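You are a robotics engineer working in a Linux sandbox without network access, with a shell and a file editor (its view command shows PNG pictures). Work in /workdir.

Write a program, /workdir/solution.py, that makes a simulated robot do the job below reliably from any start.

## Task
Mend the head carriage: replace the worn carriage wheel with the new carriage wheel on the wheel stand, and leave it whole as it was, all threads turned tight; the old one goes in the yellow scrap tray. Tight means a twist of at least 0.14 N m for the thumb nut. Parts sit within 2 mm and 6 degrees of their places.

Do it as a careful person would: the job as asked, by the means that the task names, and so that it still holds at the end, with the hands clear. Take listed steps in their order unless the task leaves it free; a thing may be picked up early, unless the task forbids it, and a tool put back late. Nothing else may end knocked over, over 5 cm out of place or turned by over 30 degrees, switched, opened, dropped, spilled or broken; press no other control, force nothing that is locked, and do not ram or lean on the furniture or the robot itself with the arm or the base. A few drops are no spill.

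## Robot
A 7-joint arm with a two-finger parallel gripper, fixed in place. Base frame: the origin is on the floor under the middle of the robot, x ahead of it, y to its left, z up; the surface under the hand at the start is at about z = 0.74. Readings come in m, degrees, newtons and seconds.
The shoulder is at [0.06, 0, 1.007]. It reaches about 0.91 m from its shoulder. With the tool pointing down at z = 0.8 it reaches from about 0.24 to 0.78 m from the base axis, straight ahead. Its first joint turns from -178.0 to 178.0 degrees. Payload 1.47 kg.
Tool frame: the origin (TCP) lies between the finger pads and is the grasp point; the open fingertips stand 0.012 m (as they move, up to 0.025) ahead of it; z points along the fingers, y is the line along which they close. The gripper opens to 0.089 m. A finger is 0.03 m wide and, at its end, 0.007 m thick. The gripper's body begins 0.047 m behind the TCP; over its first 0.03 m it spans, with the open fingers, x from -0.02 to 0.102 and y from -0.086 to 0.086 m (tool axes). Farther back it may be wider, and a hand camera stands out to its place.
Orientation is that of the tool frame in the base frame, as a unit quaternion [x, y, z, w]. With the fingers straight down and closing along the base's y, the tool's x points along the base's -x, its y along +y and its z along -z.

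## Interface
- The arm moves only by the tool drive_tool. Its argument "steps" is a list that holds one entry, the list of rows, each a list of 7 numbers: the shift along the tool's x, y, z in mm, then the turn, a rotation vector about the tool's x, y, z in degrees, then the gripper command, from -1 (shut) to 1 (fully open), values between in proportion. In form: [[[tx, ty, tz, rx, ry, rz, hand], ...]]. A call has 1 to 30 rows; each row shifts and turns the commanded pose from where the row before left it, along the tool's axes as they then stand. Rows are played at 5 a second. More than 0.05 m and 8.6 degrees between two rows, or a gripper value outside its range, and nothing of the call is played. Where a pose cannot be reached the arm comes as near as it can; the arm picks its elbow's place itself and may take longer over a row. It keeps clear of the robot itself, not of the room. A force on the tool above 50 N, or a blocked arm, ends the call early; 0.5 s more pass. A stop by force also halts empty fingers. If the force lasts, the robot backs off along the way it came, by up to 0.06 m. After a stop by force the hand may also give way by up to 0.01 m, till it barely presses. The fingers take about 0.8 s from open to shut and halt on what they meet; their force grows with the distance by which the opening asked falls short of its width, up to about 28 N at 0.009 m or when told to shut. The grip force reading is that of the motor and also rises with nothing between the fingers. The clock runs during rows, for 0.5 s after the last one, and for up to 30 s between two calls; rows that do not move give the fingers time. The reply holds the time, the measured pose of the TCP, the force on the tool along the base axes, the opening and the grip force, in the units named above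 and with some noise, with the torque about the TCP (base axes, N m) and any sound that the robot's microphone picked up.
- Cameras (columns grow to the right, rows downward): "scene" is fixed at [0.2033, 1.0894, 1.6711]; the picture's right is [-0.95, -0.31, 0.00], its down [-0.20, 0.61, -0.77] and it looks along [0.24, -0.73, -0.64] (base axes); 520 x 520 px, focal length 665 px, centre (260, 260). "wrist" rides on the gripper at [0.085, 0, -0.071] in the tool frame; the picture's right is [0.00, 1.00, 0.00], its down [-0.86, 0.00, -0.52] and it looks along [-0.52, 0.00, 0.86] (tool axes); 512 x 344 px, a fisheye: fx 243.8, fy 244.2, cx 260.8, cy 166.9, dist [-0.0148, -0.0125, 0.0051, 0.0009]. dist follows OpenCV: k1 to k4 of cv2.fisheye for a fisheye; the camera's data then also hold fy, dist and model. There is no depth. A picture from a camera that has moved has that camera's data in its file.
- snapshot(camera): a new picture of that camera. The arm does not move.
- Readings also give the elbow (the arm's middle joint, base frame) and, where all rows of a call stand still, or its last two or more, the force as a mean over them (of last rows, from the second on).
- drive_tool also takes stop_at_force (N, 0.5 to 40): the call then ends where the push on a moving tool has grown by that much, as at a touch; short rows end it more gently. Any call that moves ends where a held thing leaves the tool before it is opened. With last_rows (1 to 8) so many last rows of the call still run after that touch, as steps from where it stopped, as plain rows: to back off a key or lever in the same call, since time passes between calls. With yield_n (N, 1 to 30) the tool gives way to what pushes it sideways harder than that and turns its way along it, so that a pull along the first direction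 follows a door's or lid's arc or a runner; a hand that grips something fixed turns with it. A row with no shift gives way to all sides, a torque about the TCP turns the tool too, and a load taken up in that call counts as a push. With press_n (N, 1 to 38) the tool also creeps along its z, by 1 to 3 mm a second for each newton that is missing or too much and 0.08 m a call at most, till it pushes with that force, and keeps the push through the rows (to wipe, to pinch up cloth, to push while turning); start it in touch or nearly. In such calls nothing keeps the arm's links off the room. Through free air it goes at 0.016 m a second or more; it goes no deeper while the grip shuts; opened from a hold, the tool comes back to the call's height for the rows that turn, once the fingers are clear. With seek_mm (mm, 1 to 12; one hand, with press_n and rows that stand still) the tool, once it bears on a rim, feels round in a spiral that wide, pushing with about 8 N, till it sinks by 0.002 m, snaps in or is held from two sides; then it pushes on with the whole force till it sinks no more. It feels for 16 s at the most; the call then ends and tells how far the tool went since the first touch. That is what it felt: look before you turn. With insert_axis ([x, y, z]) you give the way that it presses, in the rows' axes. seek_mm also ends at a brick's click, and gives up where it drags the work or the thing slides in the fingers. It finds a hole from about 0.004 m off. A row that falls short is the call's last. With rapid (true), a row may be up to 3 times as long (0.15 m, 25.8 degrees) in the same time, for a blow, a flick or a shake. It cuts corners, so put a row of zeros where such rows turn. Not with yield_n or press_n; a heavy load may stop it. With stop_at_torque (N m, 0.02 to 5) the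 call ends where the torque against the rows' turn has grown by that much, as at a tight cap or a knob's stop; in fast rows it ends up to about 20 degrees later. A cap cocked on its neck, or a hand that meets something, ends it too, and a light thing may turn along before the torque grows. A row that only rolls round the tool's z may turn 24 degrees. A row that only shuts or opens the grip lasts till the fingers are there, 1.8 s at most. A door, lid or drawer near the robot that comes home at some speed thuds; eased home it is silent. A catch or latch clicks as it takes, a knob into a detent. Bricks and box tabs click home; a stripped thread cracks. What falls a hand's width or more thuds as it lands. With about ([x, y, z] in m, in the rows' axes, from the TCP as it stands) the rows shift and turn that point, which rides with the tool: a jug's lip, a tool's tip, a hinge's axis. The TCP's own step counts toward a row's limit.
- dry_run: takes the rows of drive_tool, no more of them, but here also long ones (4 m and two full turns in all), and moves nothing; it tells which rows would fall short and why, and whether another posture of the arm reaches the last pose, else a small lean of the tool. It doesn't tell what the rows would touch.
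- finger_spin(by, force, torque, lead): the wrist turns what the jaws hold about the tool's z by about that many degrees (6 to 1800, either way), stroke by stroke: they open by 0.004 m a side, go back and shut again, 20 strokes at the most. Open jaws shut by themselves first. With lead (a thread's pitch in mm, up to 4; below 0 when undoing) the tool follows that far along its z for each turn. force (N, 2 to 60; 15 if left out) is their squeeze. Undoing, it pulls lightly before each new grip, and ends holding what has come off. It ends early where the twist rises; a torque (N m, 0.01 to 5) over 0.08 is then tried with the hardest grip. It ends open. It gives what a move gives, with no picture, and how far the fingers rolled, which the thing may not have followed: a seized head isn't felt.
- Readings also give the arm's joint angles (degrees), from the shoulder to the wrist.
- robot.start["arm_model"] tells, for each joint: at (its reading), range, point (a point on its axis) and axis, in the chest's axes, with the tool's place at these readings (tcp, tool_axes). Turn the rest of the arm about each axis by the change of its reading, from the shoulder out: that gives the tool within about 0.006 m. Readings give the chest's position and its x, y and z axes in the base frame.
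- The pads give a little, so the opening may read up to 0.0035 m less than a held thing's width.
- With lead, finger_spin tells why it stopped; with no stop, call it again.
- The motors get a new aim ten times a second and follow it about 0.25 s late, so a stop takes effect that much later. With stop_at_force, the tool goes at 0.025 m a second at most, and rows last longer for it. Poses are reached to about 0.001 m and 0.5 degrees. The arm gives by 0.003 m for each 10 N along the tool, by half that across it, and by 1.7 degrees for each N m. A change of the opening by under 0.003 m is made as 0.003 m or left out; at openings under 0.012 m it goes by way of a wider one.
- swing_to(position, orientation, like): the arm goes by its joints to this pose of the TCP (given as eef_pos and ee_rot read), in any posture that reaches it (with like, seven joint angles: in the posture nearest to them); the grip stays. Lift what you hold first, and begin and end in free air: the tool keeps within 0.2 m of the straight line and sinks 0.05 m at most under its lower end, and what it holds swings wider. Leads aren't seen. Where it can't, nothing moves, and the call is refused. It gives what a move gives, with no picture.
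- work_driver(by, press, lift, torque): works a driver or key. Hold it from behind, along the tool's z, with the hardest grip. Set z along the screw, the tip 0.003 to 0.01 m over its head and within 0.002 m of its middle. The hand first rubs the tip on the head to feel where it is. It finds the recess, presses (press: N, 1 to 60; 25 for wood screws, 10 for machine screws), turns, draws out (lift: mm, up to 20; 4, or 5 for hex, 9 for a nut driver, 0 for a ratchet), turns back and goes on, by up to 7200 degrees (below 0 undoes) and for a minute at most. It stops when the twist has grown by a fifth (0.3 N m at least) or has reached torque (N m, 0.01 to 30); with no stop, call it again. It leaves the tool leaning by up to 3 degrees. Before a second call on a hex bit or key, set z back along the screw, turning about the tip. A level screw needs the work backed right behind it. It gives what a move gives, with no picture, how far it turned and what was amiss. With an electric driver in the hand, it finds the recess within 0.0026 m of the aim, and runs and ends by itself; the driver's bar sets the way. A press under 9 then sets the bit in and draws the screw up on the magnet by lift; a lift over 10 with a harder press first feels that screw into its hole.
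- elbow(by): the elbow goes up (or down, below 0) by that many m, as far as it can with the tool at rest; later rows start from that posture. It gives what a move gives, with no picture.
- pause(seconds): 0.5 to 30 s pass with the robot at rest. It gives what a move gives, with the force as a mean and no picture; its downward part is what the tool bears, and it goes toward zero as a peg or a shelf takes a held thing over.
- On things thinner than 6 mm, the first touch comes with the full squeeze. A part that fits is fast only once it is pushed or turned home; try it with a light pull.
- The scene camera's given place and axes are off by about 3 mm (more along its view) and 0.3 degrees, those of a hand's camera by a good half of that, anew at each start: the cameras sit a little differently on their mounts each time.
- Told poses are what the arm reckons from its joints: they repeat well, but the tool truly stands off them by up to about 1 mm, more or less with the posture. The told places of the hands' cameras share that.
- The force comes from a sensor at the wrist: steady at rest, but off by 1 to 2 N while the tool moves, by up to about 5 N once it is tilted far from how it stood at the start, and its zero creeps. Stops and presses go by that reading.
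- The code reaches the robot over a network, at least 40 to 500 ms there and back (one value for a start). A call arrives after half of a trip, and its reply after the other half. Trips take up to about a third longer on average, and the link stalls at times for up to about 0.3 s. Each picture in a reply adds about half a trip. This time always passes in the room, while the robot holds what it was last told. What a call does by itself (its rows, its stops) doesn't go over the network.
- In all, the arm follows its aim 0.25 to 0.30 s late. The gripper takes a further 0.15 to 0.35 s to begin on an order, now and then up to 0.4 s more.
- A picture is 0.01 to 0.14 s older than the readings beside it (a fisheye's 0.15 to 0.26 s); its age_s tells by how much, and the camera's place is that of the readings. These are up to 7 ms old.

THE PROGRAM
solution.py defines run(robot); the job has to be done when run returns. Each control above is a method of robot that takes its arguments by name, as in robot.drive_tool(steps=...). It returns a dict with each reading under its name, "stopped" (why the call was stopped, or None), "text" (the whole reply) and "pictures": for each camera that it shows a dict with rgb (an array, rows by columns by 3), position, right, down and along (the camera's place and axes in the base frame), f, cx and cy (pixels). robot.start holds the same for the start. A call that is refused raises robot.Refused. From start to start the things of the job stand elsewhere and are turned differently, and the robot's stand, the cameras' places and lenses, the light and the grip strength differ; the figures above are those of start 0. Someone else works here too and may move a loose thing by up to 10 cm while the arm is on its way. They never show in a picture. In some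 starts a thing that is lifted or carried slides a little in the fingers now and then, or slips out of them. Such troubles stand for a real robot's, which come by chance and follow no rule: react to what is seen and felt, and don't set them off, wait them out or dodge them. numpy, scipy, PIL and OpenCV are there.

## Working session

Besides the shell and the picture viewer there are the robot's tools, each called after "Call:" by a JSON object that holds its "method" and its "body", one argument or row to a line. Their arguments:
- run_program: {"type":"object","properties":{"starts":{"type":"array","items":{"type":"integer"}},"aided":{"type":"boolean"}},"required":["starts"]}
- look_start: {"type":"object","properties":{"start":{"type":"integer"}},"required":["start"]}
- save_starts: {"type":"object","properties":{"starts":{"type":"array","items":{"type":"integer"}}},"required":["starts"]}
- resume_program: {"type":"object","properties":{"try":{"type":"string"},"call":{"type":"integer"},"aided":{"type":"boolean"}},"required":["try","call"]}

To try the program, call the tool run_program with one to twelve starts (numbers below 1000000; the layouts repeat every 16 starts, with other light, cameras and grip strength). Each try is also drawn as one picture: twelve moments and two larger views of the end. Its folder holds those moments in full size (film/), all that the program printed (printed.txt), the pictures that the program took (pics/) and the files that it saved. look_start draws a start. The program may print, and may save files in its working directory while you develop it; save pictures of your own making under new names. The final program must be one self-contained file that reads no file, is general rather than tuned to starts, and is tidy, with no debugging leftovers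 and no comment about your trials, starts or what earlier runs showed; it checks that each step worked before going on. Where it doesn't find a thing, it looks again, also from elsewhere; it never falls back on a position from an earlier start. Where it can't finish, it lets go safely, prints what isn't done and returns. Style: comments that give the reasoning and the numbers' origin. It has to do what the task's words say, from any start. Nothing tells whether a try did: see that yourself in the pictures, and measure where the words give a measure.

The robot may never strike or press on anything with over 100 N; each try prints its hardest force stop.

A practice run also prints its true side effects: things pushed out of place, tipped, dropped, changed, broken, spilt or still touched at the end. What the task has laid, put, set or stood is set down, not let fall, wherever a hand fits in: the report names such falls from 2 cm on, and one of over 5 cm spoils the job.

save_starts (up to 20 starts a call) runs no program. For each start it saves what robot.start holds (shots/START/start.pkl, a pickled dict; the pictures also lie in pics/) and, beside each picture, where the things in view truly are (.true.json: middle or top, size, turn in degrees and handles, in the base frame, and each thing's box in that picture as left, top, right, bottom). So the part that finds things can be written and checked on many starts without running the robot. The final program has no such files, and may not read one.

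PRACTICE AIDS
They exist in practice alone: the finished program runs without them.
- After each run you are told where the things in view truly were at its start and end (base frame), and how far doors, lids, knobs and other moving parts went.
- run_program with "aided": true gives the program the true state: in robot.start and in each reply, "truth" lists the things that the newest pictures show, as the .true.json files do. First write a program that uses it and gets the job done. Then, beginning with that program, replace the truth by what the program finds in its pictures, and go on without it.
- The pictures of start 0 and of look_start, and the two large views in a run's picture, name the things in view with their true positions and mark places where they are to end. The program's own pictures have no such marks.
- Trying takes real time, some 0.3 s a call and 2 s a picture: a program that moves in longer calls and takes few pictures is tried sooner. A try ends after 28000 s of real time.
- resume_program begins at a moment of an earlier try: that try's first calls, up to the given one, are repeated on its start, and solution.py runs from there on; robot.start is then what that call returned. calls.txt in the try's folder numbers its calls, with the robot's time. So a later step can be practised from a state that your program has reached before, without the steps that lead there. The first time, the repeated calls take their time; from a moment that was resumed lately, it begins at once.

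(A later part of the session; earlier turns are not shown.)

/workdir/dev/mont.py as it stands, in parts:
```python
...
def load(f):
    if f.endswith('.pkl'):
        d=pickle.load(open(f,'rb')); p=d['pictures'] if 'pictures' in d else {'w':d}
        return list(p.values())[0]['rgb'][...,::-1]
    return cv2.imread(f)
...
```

```bash
cd /workdir; ls; ls dev runs; cat dev/base.py; cat dev/cam.py; cat dev/mont.py; cat dev/e6.py
```

```text
dev
pics
runs
shots
solution.py
start0
tmp
dev:
base.py
cam.py
e1.py
e2.py
e3.py
e4.py
e5.py
e6.py
mont.py
zoom.py

runs:
002_start0
003_start0
004_start0
005_start0
006_start0
007_start0
008_start11
008_start13
008_start14
008_start15
008_start2
008_start3
008_start4
008_start5
008_start6
008_start7
008_start8
008_start9
import numpy as np, cv2, pickle, time
from scipy.spatial.transform import Rotation as Rot
np.set_printoptions(precision=4, suppress=True, linewidth=160)
R0 = np.diag([-1.0, 1.0, -1.0])
def ori(yaw=0, lean=0):
    return Rot.from_euler('z', yaw, degrees=True).as_matrix() @ Rot.from_euler('y', -lean, degrees=True).as_matrix() @ R0
def G(w): return float(np.clip(w/0.0887*2-1,-1,1))
def yawof(R): return float(np.degrees(np.arctan2(-R[0,1],R[1,1])))
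class Arm:
    def __init__(s, robot):
        s.r = robot; s.grip = 1.0; s.take(robot.start); s.sync()
        if robot.start['width']<0.08: s.grip=G(robot.start['width']) if robot.start['finger_force']<5 else -1
    def sync(s): s.cp=s.p.copy(); s.cR=s.R.copy()
    def take(s, rep):
        s.rep = rep
        s.p = np.array(rep['eef_pos'], float); s.R = Rot.from_quat(rep['ee_rot']).as_matrix()
        return rep
    def show(s,tag=''):
        r=s.rep
        extra=[l for l in r['text'].split('\n') if l.split(':')[0] not in ('time','eef_pos','ee_rot','force','wrist_torque','width','finger_force','joint angles','elbow','chest position','chest axes',"joints allow a turn about the tool's z of")]
        print(tag,'t',r['time'],s.p,'err',(s.p-s.cp)*1000,'yaw %.1f'%yawof(s.R),'tilt',np.round(np.degrees(s.R[:2,2]),1),'F',r['force'],'T',r['wrist_torque'],'w',r['width'],r['finger_force'],'j7',r['joint angles'][6],extra)
    def rows(s, p, R, step=0.04, rstep=8):
        rv = Rot.from_matrix(s.cR.T @ R).as_rotvec()
        d = np.asarray(p) - s.cp
        n = int(max(1, np.ceil(np.linalg.norm(d)/step), np.ceil(np.degrees(np.linalg.norm(rv))/rstep)))
        out=[]; Rc=s.cR.copy()
        for i in range(n):
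            out.append([*(Rc.T @ d/n*1000), *np.degrees(rv/n), s.grip])
            Rc = Rc @ Rot.from_rotvec(rv/n).as_matrix()
        return [[float(x) for x in r] for r in out]
    def play(s,rows,tag='go',**kw):
        s.take(s.r.drive_tool(steps=[rows], **kw))
        for r in rows:
            s.cp=s.cp+s.cR@np.array(r[:3])/1000; s.cR=s.cR@Rot.from_rotvec(r[3:6],degrees=True).as_matrix()
        s.show(tag)
        if s.rep['stopped'] or 'press_n' in kw or 'yield_n' in kw or np.linalg.norm(s.p-s.cp)>0.008: s.sync(); return False
        return True
    def go(s, p, R=None, grip=None, step=0.04, rstep=8, still=0, **kw):
        R = s.cR if R is None else R
        if grip is not None: s.grip=grip
        rows = s.rows(np.array(p), R, step=step, rstep=rstep)+[[0,0,0,0,0,0,s.grip]]*still
        for i in range(0,len(rows),30):
            if not s.play(rows[i:i+30],**kw): break
        return s.rep
    def hand(s,g):
        s.grip=g; s.play([[0,0,0,0,0,0,g]],'hand')
    def spin(s,**kw):
        s.take(s.r.finger_spin(**kw)); s.show(f'spin {kw}'); s.sync()
        s.grip=-1 if s.rep['finger_force']>8 else G(s.rep['width'])
    def snap(s, name, cam='wrist'):
        rep = s.r.snapshot(camera=cam)
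        rep['state']={k:v for k,v in s.rep.items() if k not in('pictures',)}
        pickle.dump(rep, open(f'{name}.pkl','wb'))
        return rep
def thing(rep, name):
    return [t for t in rep['truth'] if t['name']==name]
def tr(rep,*names):
    for t in rep['truth']:
        if t['name'] in names: print('    ',t['name'],t['centre'],t['yaw'],t['tilt'],t['foot_top_z'])
import numpy as np, cv2, pickle, json
class Cam:
    def __init__(s,p):
        s.rgb=p['rgb']; s.o=np.array(p['position'],float)
        A=np.array([p['right'],p['down'],p['along']],float)
        u,_,vt=np.linalg.svd(A); s.A=u@vt
        s.f=np.array([p['f'],p.get('fy',p['f'])]); s.c=np.array([p['cx'],p['cy']]); s.k=p.get('dist') if p.get('model')=='fisheye' else None
    def proj(s,P):
        q=(np.asarray(P)-s.o)@s.A.T
        if s.k is None: return q[...,:2]/q[...,2:]*s.f+s.c
        r=np.hypot(q[...,0],q[...,1])+1e-12; t=np.arctan2(r,q[...,2]); t2=t*t
        td=t*(1+t2*(s.k[0]+t2*(s.k[1]+t2*(s.k[2]+t2*s.k[3]))))
        return q[...,:2]*(td/r)[...,None]*s.f+s.c
    def ray(s,uv):
        m=(np.asarray(uv,float)-s.c)/s.f
        if s.k is None: d=np.concatenate([m,np.ones_like(m[...,:1])],-1)
        else:
            td=np.linalg.norm(m,axis=-1)+1e-12; t=td.copy()
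            for _ in range(8):
                t2=t*t; t=td/(1+t2*(s.k[0]+t2*(s.k[1]+t2*(s.k[2]+t2*s.k[3]))))
            d=np.concatenate([m*(np.sin(t)/td)[...,None],np.cos(t)[...,None]],-1)
        return d@s.A
    def hit(s,uv,z):
        d=s.ray(uv); return s.o+d*((z-s.o[2])/d[...,2])[...,None]
    def rect(s,c,z,half,res):
        n=int(2*half/res); g=(np.arange(n)-(n-1)/2)*res
        X,Y=np.meshgrid(g,g,indexing='ij')
        uv=s.proj(np.stack([c[0]+X,c[1]+Y,np.full_like(X,z)],-1)).astype(np.float32)
        return cv2.remap(s.rgb,uv[...,0],uv[...,1],cv2.INTER_CUBIC)
def load(f):
    if f.endswith('.png'):
        p=json.load(open(f[:-4]+'.json')); p['rgb']=cv2.imread(f)[...,::-1].copy(); return Cam(p)
    d=pickle.load(open(f,'rb')); return Cam(list(d['pictures'].values())[0])
def grid(im,res,step=0.01):
    im=im.copy(); n=im.shape[0]; c=(n-1)/2
    for k in range(-30,31):
        v=int(round(c+k*step/res))
        if 0<=v<n:
            col=(0,255,0) if k==0 else (0,255,255)
            im[v,::3]=col; im[::3,v]=col
    return im
import sys,cv2,numpy as np,pickle
def load(f):
    if f.endswith('.pkl'):
        d=pickle.load(open(f,'rb')); p=d['pictures'] if 'pictures' in d else {'w':d}
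        return list(p.values())[0]['rgb'][...,::-1]
    return cv2.imread(f)
def mont(files,out,cols=2,scale=2,crop=None):
    ims=[]
    for f in files:
        a=load(f) if isinstance(f,str) else f
        if crop: a=a[crop[1]:crop[3],crop[0]:crop[2]]
        a=cv2.resize(a,None,fx=scale,fy=scale,interpolation=cv2.INTER_CUBIC)
        if isinstance(f,str): cv2.putText(a,f.split('/')[-1],(5,15),0,0.5,(0,255,255),1)
        ims.append(a)
    h=max(i.shape[0] for i in ims);w=max(i.shape[1] for i in ims)
    ims=[cv2.copyMakeBorder(i,0,h-i.shape[0],0,w-i.shape[1],0) for i in ims]
    while len(ims)%cols: ims.append(np.zeros_like(ims[0]))
    cv2.imwrite(out,np.vstack([np.hstack(ims[i:i+cols]) for i in range(0,len(ims),cols)]))
if __name__=='__main__':
    out,cols,scale,crop=sys.argv[1:5]
    mont(sys.argv[5:],out,int(cols),float(scale),None if crop=='-' else [int(x) for x in crop.split(',')])
def run(robot):
    T0=time.time(); print('abs',T0)
    a = Arm(robot)
    c = np.array(thing(robot.start,'front plate')[0]['centre'])
    def swing(p,R):
        j1=np.degrees(np.arctan2(p[1],p[0]-0.06))
        a.take(robot.swing_to(position=[float(x) for x in p],orientation=[float(x) for x in Rot.from_matrix(R).as_quat()],like=[float(j1),10,0,110,0,60,0])); a.sync(); a.show('swing'); print(a.rep['joint angles'])
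    swing([c[0]-0.1,c[1],0.98],ori(180,-25))
    r=a.snap('o0')
    n=c+[0.01,0,0]
    for i,yaw in enumerate((180,110,250)):
        R=ori(yaw)
        a.go([*(n-0.035*R[:,0])[:2],0.85],R,still=1); a.sync(); print(a.rep['joint angles']); r=a.snap(f'c{i}')
    a.go([n[0]-0.03,n[1],0.86],ori(180))
    st=thing(robot.start,'wheel stand') or thing(r,'wheel stand')
    st=[t for t in thing(robot.start,'carriage wheel') if t['centre'][2]<0.758]
    p=np.array(st[0]['centre']); R=ori(180)
    a.go([*(p-0.045*R[:,0])[:2],0.83],R,still=1); a.sync(); a.snap('w0')
    p=np.array(thing(robot.start,'yellow scrap tray')[0]['top'])
    a.go([*(p-0.045*R[:,0])[:2],0.86],R,still=1); a.sync(); a.snap('t0')
    print('real',time.time()-T0, time.time())
```

```bash
cd /workdir; cat dev/e5.py; cat dev/e4.py; ls runs/008_start2 runs/007_start0; cat shots/0/*.true.json 2>/dev/null | head -100; ls shots/0 shots/0/pics
```

```text
def nut(rep,n):
    t=min(thing(rep,'thumb nut'),key=lambda t:np.hypot(*(np.array(t['centre'][:2])-n)))
    print('     nut',t['centre'],t['yaw'],t['tilt'],t['foot_top_z'],'real',round(time.time()-T0))
def run(robot):
    global T0
    T0=time.time()
    a = Arm(robot)
    n = np.array([0.566,0.166])
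    op=G(0.030)
    for k in range(24):
        m=3 if k<2 else 2
        rows=([[0,0,0,0,0,0,op]]+[[0,0,0,0,0,20,op]]*3+[[0,0,0,0,0,0,-1]]+[[0,0,-0.05,0,0,-20,-1]]*3)*m
        a.play(rows); nut(a.rep,n)
        z=a.p[2]; cp=a.cp.copy()
        a.play([[0,0,-3,0,0,0,-1]],'pull'); nut(a.rep,n)
        if a.p[2]-z>0.0018 and a.rep['force'][2]>-1.5: break
        a.play([[0,0,3,0,0,0,-1]],'back')
    a.snap('h1')
    a.go(a.cp+[0,0,0.015],step=0.003,stop_at_force=8)
    nut(a.snap('h2'),n)
    a.go(a.cp+[0.0,-0.04,0.02],ori(-120)); a.snap('h3')
    a.go(a.cp+[0.0,0.04,0.0],ori(-180)); a.snap('h4')
def run(robot):
    a = Arm(robot)
    n = np.array([0.566,0.110])
    # contact height of the open fingers against yaw, at the right rear nut
    a.go([n[0],n[1],0.83], ori(-60), grip=G(0.031))
    for yaw in (-20,-30,-40,-50,-60,-70,-80,-90,-100,-110,-120,-130,-140):
        a.go([n[0],n[1],0.817], ori(yaw), still=1)
        print('YAW',yaw)
        a.go([n[0],n[1],0.7995], step=0.001, stop_at_force=4)
        if yaw==-80: a.snap('p')
        a.go([n[0],n[1],0.817])
runs/007_start0:
calls.txt
film
film.png
h1.pkl
h2.pkl
h3.pkl
h4.pkl
pics
printed.txt
solution.py

runs/008_start2:
c0.pkl
c1.pkl
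c2.pkl
calls.txt
film
film.png
o0.pkl
pics
printed.txt
solution.py
t0.pkl
w0.pkl
shots/0:
pics
start.pkl

shots/0/pics:
000_scene.json
000_scene.png
000_scene.true.json
000_wrist.json
000_wrist.png
000_wrist.true.json
```

```bash
cd /workdir; python3 -c "
import json
for t in json.load(open('shots/0/pics/000_wrist.true.json')): print(t)
" 2>&1 | head -40; python3 dev/mont.py tmp/o0.png 3 1 - runs/008_start{2,3,4,5,6,7,8,9,11,13,14,15}/o0.pkl; python3 dev/mont.py tmp/c0.png 3 1 - runs/008_start{2,3,4,5,6,7,8,9,11,13,14,15}/c0.pkl
```

```text
time_s
things
```

View /workdir/tmp/o0.png

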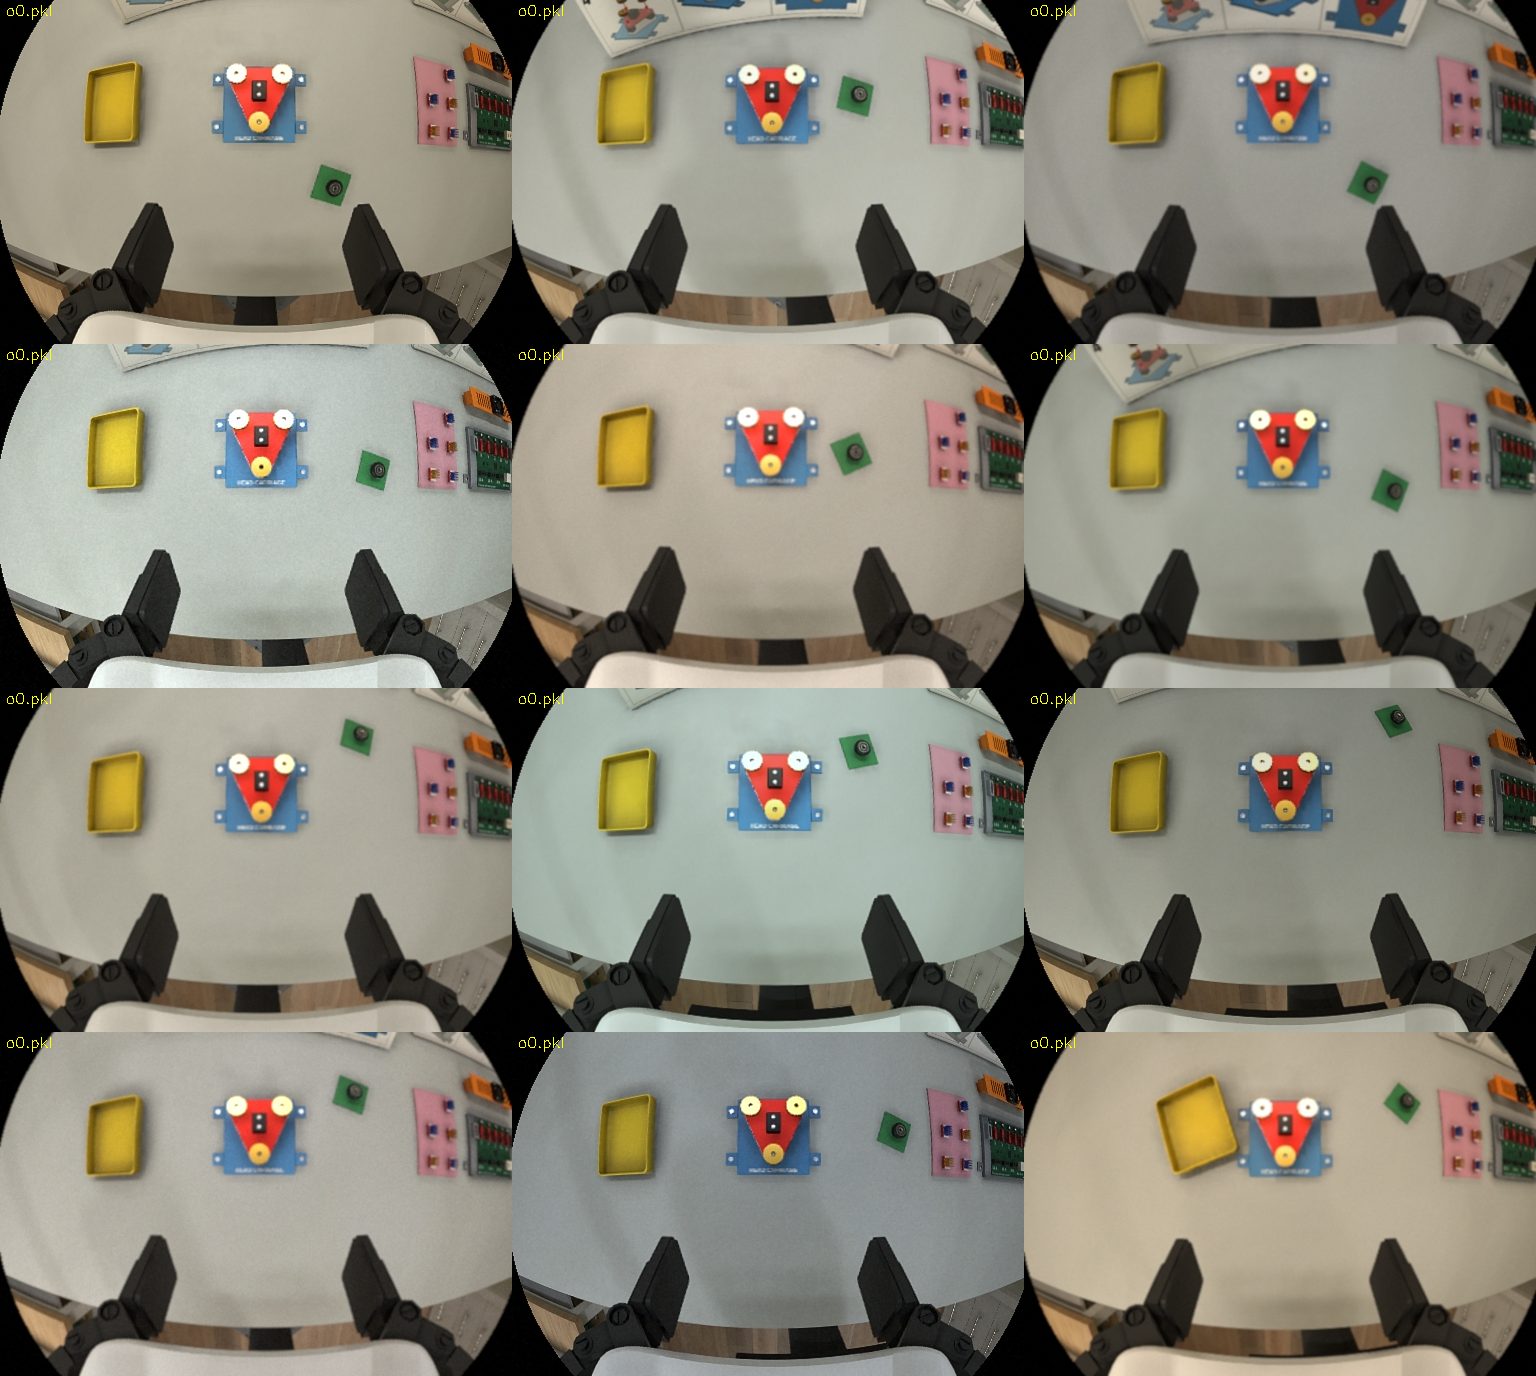

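View /workdir/tmp/c0.png

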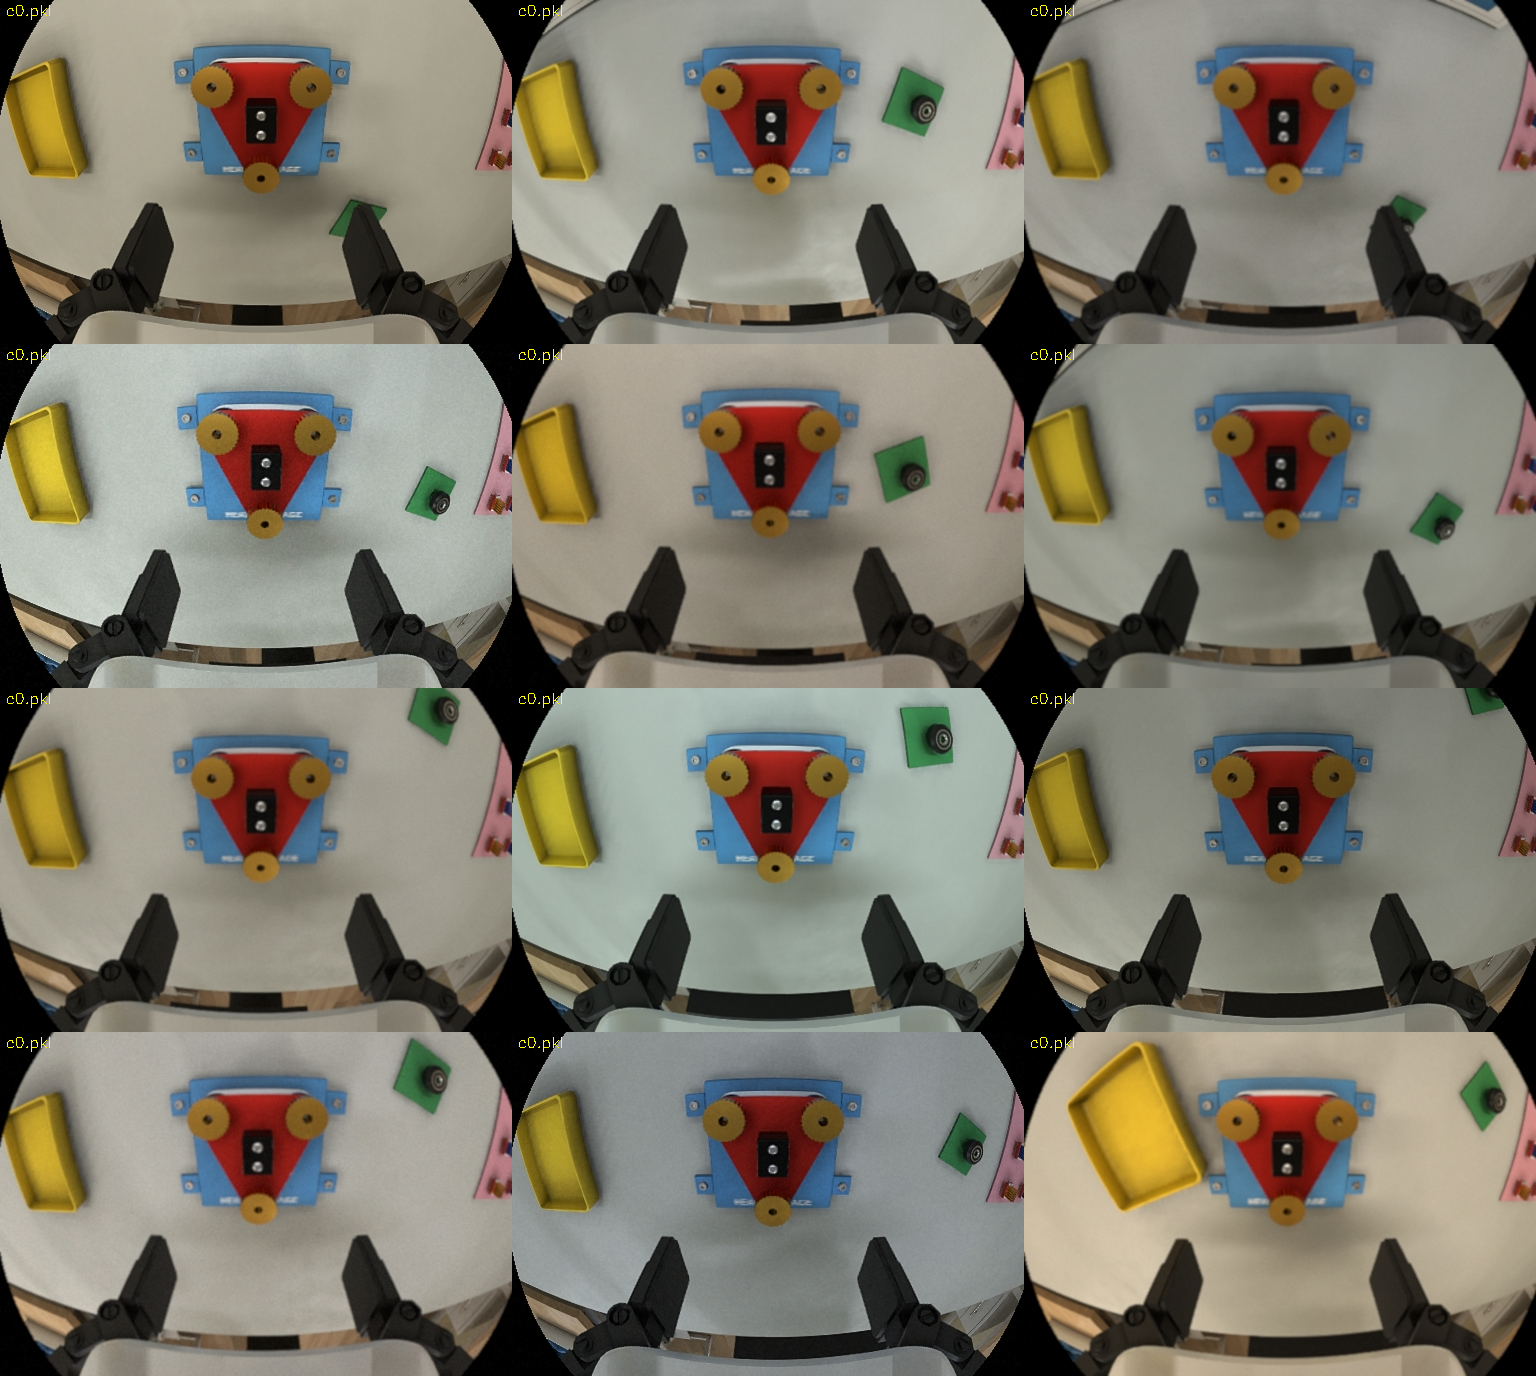

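```bash
cd /workdir; python3 dev/mont.py tmp/c1.png 3 1 - runs/008_start{2,5,8,14}/{c1,c2,w0}.pkl; python3 - <<'E'
import pickle
d=pickle.load(open('runs/008_start2/c0.pkl','rb'))
for t in d['truth']: print(t)
print(d['state']['text'])
print({k:v for k,v in d['pictures']['wrist'].items() if k!='rgb'})
E
cat runs/008_start2/printed.txt | cut -c1-260
```

```text
{'name': 'carriage wheel', 'centre': [0.766, 0.016, 0.759], 'size': [0.024, 0.024, 0.01], 'yaw': -90.0, 'tilt': 0, 'foot_top_z': [0.754, 0.764]}
{'name': 'carriage wheel', 'centre': [0.619, -0.117, 0.757], 'size': [0.024, 0.024, 0.01], 'yaw': -107.0, 'tilt': 0, 'foot_top_z': [0.752, 0.762]}
{'name': 'front plate', 'centre': [0.736, -0.012, 0.778], 'size': [0.08, 0.085, 0.027], 'yaw': -90.0, 'tilt': 0, 'foot_top_z': [0.764, 0.791]}
{'name': 'thumb nut', 'centre': [0.766, 0.016, 0.78], 'size': [0.025, 0.025, 0.014], 'yaw': -90.0, 'tilt': 0, 'foot_top_z': [0.773, 0.787]}
{'name': 'thumb nut', 'centre': [0.766, -0.04, 0.78], 'size': [0.025, 0.025, 0.014], 'yaw': -90.0, 'tilt': 0, 'foot_top_z': [0.773, 0.787]}
{'name': 'thumb nut', 'centre': [0.705, -0.012, 0.78], 'size': [0.025, 0.025, 0.014], 'yaw': -90.0, 'tilt': 0, 'foot_top_z': [0.773, 0.787]}
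{'name': 'worn carriage wheel', 'centre': [0.705, -0.012, 0.759], 'size': [0.024, 0.024, 0.01], 'yaw': -90.0, 'tilt': 0, 'foot_top_z': [0.754, 0.764]}
{'name': 'yellow scrap tray', 'top': [0.745, 0.218, 0.744], 'size': [0.088, 0.108], 'yaw': -90.0}
{'name': 'wheel stand', 'centre': [0.619, -0.117, 0.748], 'size': [0.05, 0.05, 0.017], 'yaw': -107.0, 'tilt': 0, 'foot_top_z': [0.74, 0.757]}
{'name': 'scrap tray', 'centre': [0.745, 0.218, 0.752], 'size': [0.1, 0.12, 0.025], 'yaw': -90.0, 'tilt': 0, 'foot_top_z': [0.74, 0.765]}
{'name': 'carriage leaflet', 'centre': [1.015, 0.026, 0.873], 'size': [0.42, 0.193, 0.265], 'yaw': -81.0, 'tilt': 0, 'foot_top_z': [0.74, 1.005]}
{'name': 'gold stepper driver', 'centre': [0.708, -0.295, 0.755], 'size': [0.016, 0.02, 0.023], 'yaw': -90.0, 'tilt': 0, 'foot_top_z': [0.744, 0.767]}
{'name': 'blue stepper driver', 'centre': [0.76, -0.295, 0.755], 'size': [0.016, 0.02, 0.023], 'yaw': -90.0, 'tilt': 0, 'foot_top_z': [0.744, 0.767]}
{'name': 'antistatic mat', 'centre': [0.76, -0.32, 0.742], 'size': [0.1, 0.15, 0.004], 'yaw': -90.0, 'tilt': 0, 'foot_top_z': [0.74, 0.744]}
{'name': 'blue stepper driver', 'centre': [0.708, -0.345, 0.755], 'size': [0.016, 0.02, 0.023], 'yaw': -90.0, 'tilt': 0, 'foot_top_z': [0.744, 0.767]}
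{'name': 'gold stepper driver', 'centre': [0.76, -0.345, 0.755], 'size': [0.016, 0.02, 0.023], 'yaw': -90.0, 'tilt': 0, 'foot_top_z': [0.744, 0.767]}
time: 6.0
eef_pos: [0.7109, -0.0109, 0.8507]
ee_rot: [1.0, -0.001, 0.002, -0.004]
force: [0.1, -0.3, 0.1]
wrist_torque: [0.03, 0.02, 0.01]
width: 0.0887
finger_force: 0.0
joint angles: [-1.0, 42.1, -0.1, 75.9, 0.6, 61.9, -1.3]
elbow: [0.2951, -0.004, 1.1889]
joints allow a turn about the tool's z of: [190.0, -190.0]
chest position: [-0.0002, -0.0, 1.007]
chest axes: [[1.0, 0.0, 0.0], [0.0, 1.0, 0.0], [0.0, 0.0, 1.0]]
{'position': array([ 0.796 , -0.0121,  0.9206]), 'right': array([-0.0017, -1.    , -0.0086]), 'down': array([-0.8566, -0.003 ,  0.516 ]), 'along': array([-0.516 ,  0.0083, -0.8565]), 'f': 243.8, 'cx': 260.8, 'cy': 166.9, 'fy': 244.2, 'dist': array([-0.0148, -0.0125,  0.0051,  0.0009]), 'model': 'fisheye', 'age_s': 0.185}
abs 1798639407.2987835
swing t 3.9 [ 0.6363 -0.0122  0.9796] err [0. 0. 0.] yaw -179.9 tilt [24.2 -0.2] F [-0.3, 0.2, 0.1] T [-0.02, -0.03, -0.02] w 0.0887 0.1 j7 -2.0 []
[-1.1, 4.4, -0.2, 118.9, 0.7, 31.7, -2.0]
go t 6.0 [ 0.7109 -0.0109  0.8507] err [-0.1  1.1  0.7] yaw 179.9 tilt [0.2 0.5] F [0.1, -0.3, 0.1] T [0.03, 0.02, 0.01] w 0.0887 0.0 j7 -1.3 []
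[-1.0, 42.1, -0.1, 75.9, 0.6, 61.9, -1.3]
go t 9.0 [0.7341 0.0212 0.8494] err [ 0.0707  0.3108 -0.6   ] yaw 110.0 tilt [-0.3 -0.1] F [-0.4, 0.0, 0.1] T [0.0, -0.07, 0.0] w 0.0887 0.0 j7 67.1 []
[9.1, 49.3, -12.4, 64.5, 10.1, 67.5, 67.1]
go t 13.7 [ 0.7344 -0.0459  0.8501] err [ 0.3707 -1.0108  0.1   ] yaw -109.8 tilt [ 0.2 -0. ] F [0.4, -0.2, 0.3] T [0.04, 0.05, 0.0] w 0.0887 0.0 j7 -69.4 []
[-11.0, 49.1, 12.0, 64.9, -9.9, 66.8, -69.4]
go t 16.5 [ 0.7161 -0.0116  0.8604] err [0.1 0.4 0.4] yaw 179.8 tilt [ 0.1 -0.2] F [0.3, -0.2, 0.2] T [0.03, 0.03, 0.0] w 0.0887 0.1 j7 -0.8 []
go t 18.4 [ 0.5727 -0.1163  0.8299] err [-1.3  0.7 -0.1] yaw -180.0 tilt [ 0.  -0.1] F [0.0, 0.1, 0.0] T [-0.01, 0.0, 0.0] w 0.0887 0.1 j7 -13.5 []
go t 21.5 [0.7008 0.2178 0.8601] err [ 0.8 -0.2  0.1] yaw -180.0 tilt [ 0.  -0.2] F [-0.3, 0.1, -0.1] T [-0.02, -0.06, 0.0] w 0.0887 0.0 j7 20.3 []
real 38.00796151161194 1798639445.3067477
```

View /workdir/tmp/c1.png

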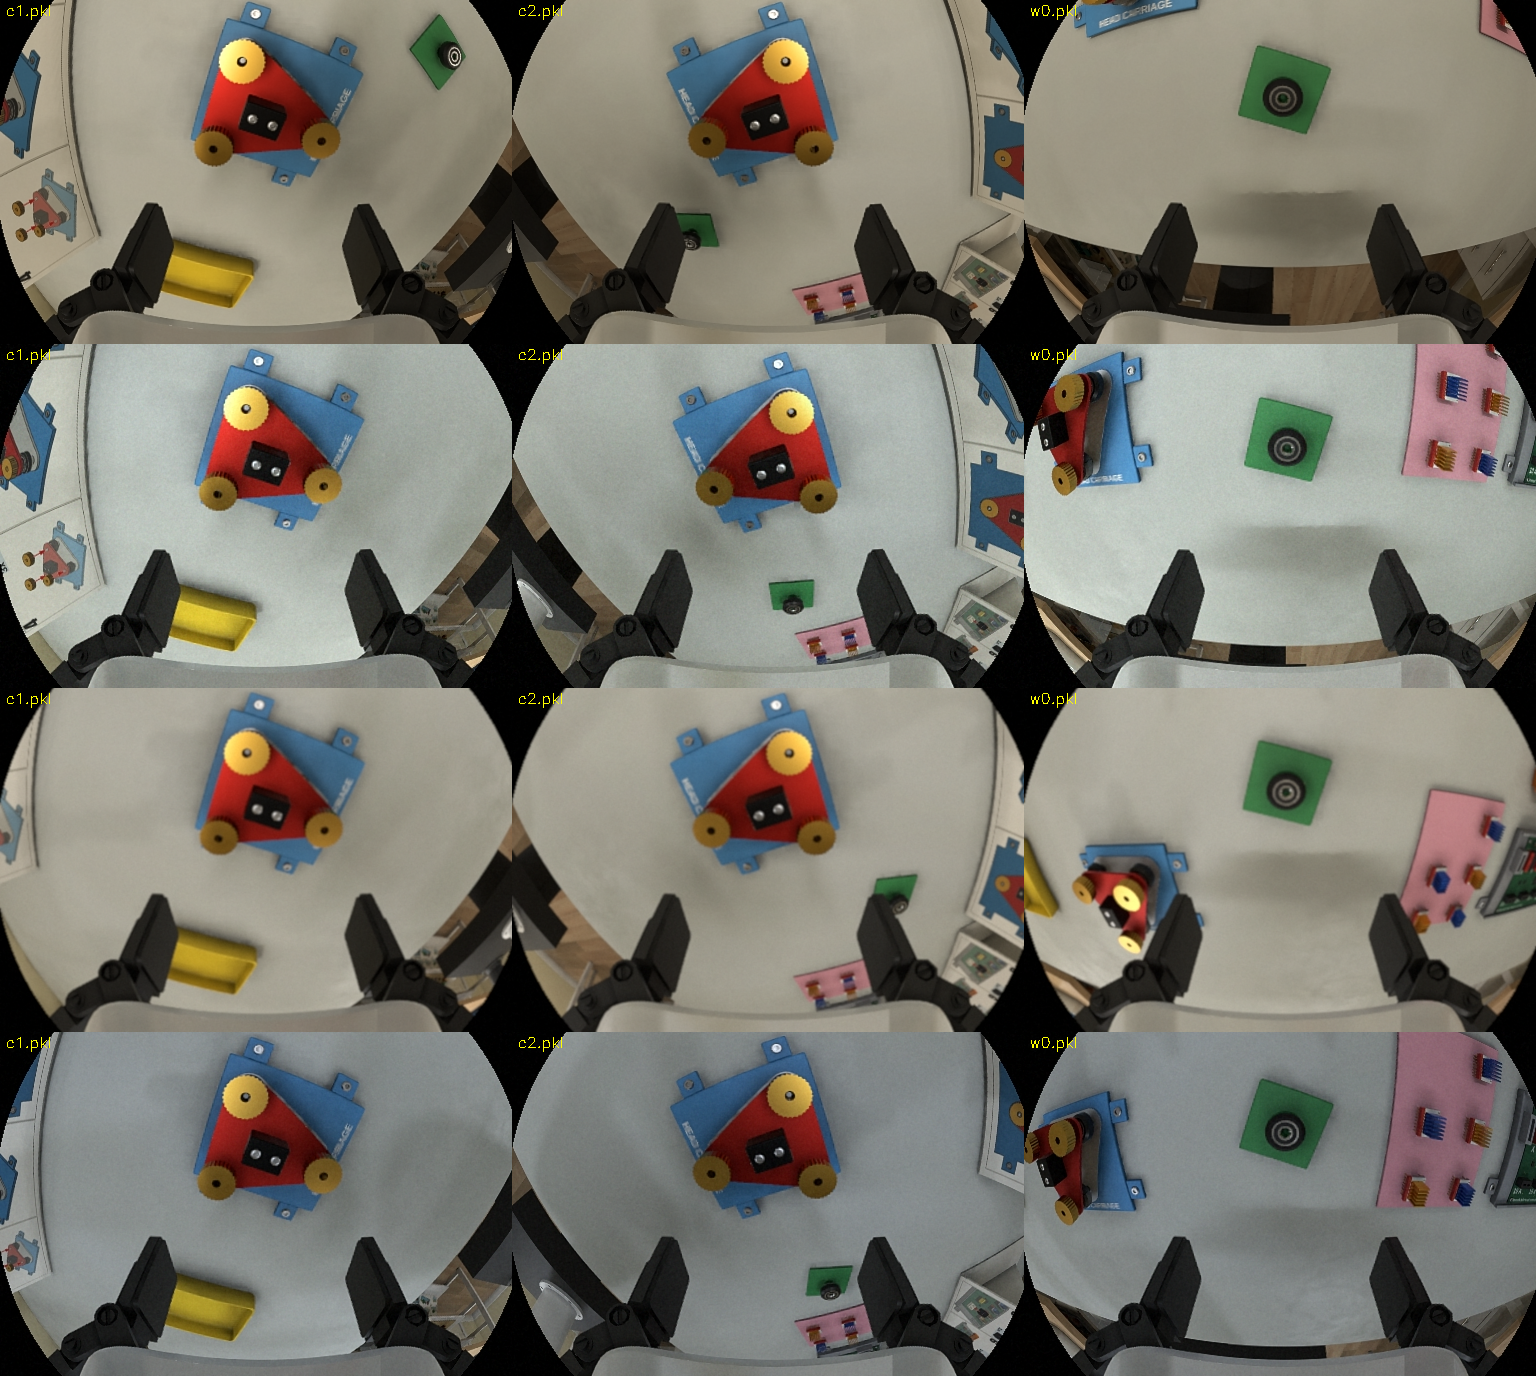

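```bash
cd /workdir; tail -12 runs/007_start0/calls.txt | cut -c1-200; tail -22 runs/007_start0/printed.txt | cut -c1-230; python3 dev/mont.py tmp/h.png 2 3 130,90,390,300 runs/007_start0/h{1,2,3,4}.pkl
```

```text
54 160.6 s drive_tool
55 161.7 s drive_tool
56 162.8 s drive_tool
57 169.5 s drive_tool
58 170.8 s drive_tool
59 171.3 s snapshot
60 173.6 s drive_tool
61 174.0 s snapshot
62 176.0 s drive_tool
63 176.3 s snapshot
64 179.1 s drive_tool
65 179.6 s snapshot
     nut [0.566, 0.166, 0.785] -81.0 0 [0.778, 0.792] real 164
pull t 143.5 [0.5659 0.1654 0.8096] err [-0.1993  0.117   0.5   ] yaw -94.8 tilt [ 0.2 -0.1] F [4.2, -1.8, -5.3] T [0.01, -0.11, -0.04] w 0.0235 28.1 j7 -82.6 []
     nut [0.566, 0.166, 0.785] -81.0 0 [0.778, 0.792] real 167
back t 144.6 [0.5659 0.1655 0.8095] err [-0.1997  0.2085  3.4   ] yaw -94.8 tilt [ 0.2 -0.1] F [1.5, -2.5, 0.5] T [-0.04, -0.03, -0.03] w 0.0235 28.2 j7 -82.6 []
go t 151.4 [0.566  0.1655 0.81  ] err [-0.0996  0.2093  3.6   ] yaw -94.9 tilt [-0.  -0.2] F [1.5, -2.3, 0.2] T [-0.02, 0.03, -0.03] w 0.0235 28.2 j7 -82.5 []
     nut [0.566, 0.166, 0.785] 40.0 0 [0.778, 0.792] real 183
pull t 152.5 [0.5659 0.1655 0.8099] err [-0.1993  0.2178  0.5   ] yaw -94.6 tilt [-0.  -0.2] F [4.7, -1.6, -5.4] T [-0.01, -0.02, -0.02] w 0.0235 28.3 j7 -82.7 []
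     nut [0.566, 0.166, 0.785] 40.0 0 [0.778, 0.792] real 186
back t 153.7 [0.5659 0.1655 0.8098] err [-0.1996  0.2093  3.4   ] yaw -94.6 tilt [-0.  -0.2] F [1.7, -2.5, 0.6] T [-0.05, 0.07, -0.02] w 0.0235 27.8 j7 -82.6 []
go t 160.6 [0.5659 0.1657 0.8101] err [-0.1996  0.4102  3.4   ] yaw -94.9 tilt [ 0.2 -0. ] F [1.8, -2.2, 0.1] T [0.0, 0.07, -0.03] w 0.0235 27.9 j7 -82.5 []
     nut [0.566, 0.166, 0.785] 161.0 0 [0.778, 0.792] real 200
pull t 161.7 [0.5659 0.1657 0.8101] err [-0.1992  0.4187  0.4   ] yaw -94.9 tilt [ 0.2 -0. ] F [5.2, -1.4, -5.9] T [0.0, 0.02, -0.03] w 0.0235 27.5 j7 -82.4 []
     nut [0.566, 0.166, 0.785] 161.0 0 [0.778, 0.792] real 203
back t 162.8 [0.5659 0.1657 0.8101] err [-0.1996  0.4102  3.4   ] yaw -94.9 tilt [ 0.1 -0.1] F [1.7, -2.5, 0.0] T [-0.01, 0.11, -0.01] w 0.0235 27.8 j7 -82.4 []
go t 169.5 [0.566  0.1655 0.8113] err [-0.0996  0.211   4.3   ] yaw -94.8 tilt [-0.  -0.2] F [1.2, -2.2, 0.2] T [-0.05, 0.01, 0.01] w 0.024 27.7 j7 -82.3 []
     nut [0.566, 0.166, 0.785] -78.0 0 [0.778, 0.792] real 216
pull t 170.8 [0.5657 0.1671 0.8142] err [-0.3992  1.8195  4.2   ] yaw -94.8 tilt [-0.1 -0.1] F [0.4, 0.1, -0.3] T [-0.01, 0.05, -0.01] w 0.024 28.1 j7 -82.2 []
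     nut [0.566, 0.168, 0.788] -78.0 0 [0.781, 0.795] real 218
go t 173.6 [0.5657 0.1666 0.8291] err [-0.3992  1.3195  4.1   ] yaw -94.9 tilt [-0.1 -0.1] F [0.3, 0.0, -0.7] T [-0.01, 0.03, -0.01] w 0.024 28.2 j7 -81.1 []
     nut [0.566, 0.167, 0.803] -78.0 0 [0.796, 0.81] real 226
go t 176.0 [0.5652 0.1266 0.8486] err [-0.8992  1.3195  3.6   ] yaw -120.3 tilt [0.1 0.1] F [0.1, 0.0, -0.5] T [0.0, 0.02, -0.01] w 0.024 27.6 j7 -60.1 []
go t 179.1 [0.5664 0.1652 0.8493] err [ 0.3008 -0.0805  4.3   ] yaw 179.4 tilt [ 0.1 -0.1] F [0.2, -0.3, -0.4] T [0.04, 0.03, 0.0] w 0.024 27.7 j7 -1.9 []
```

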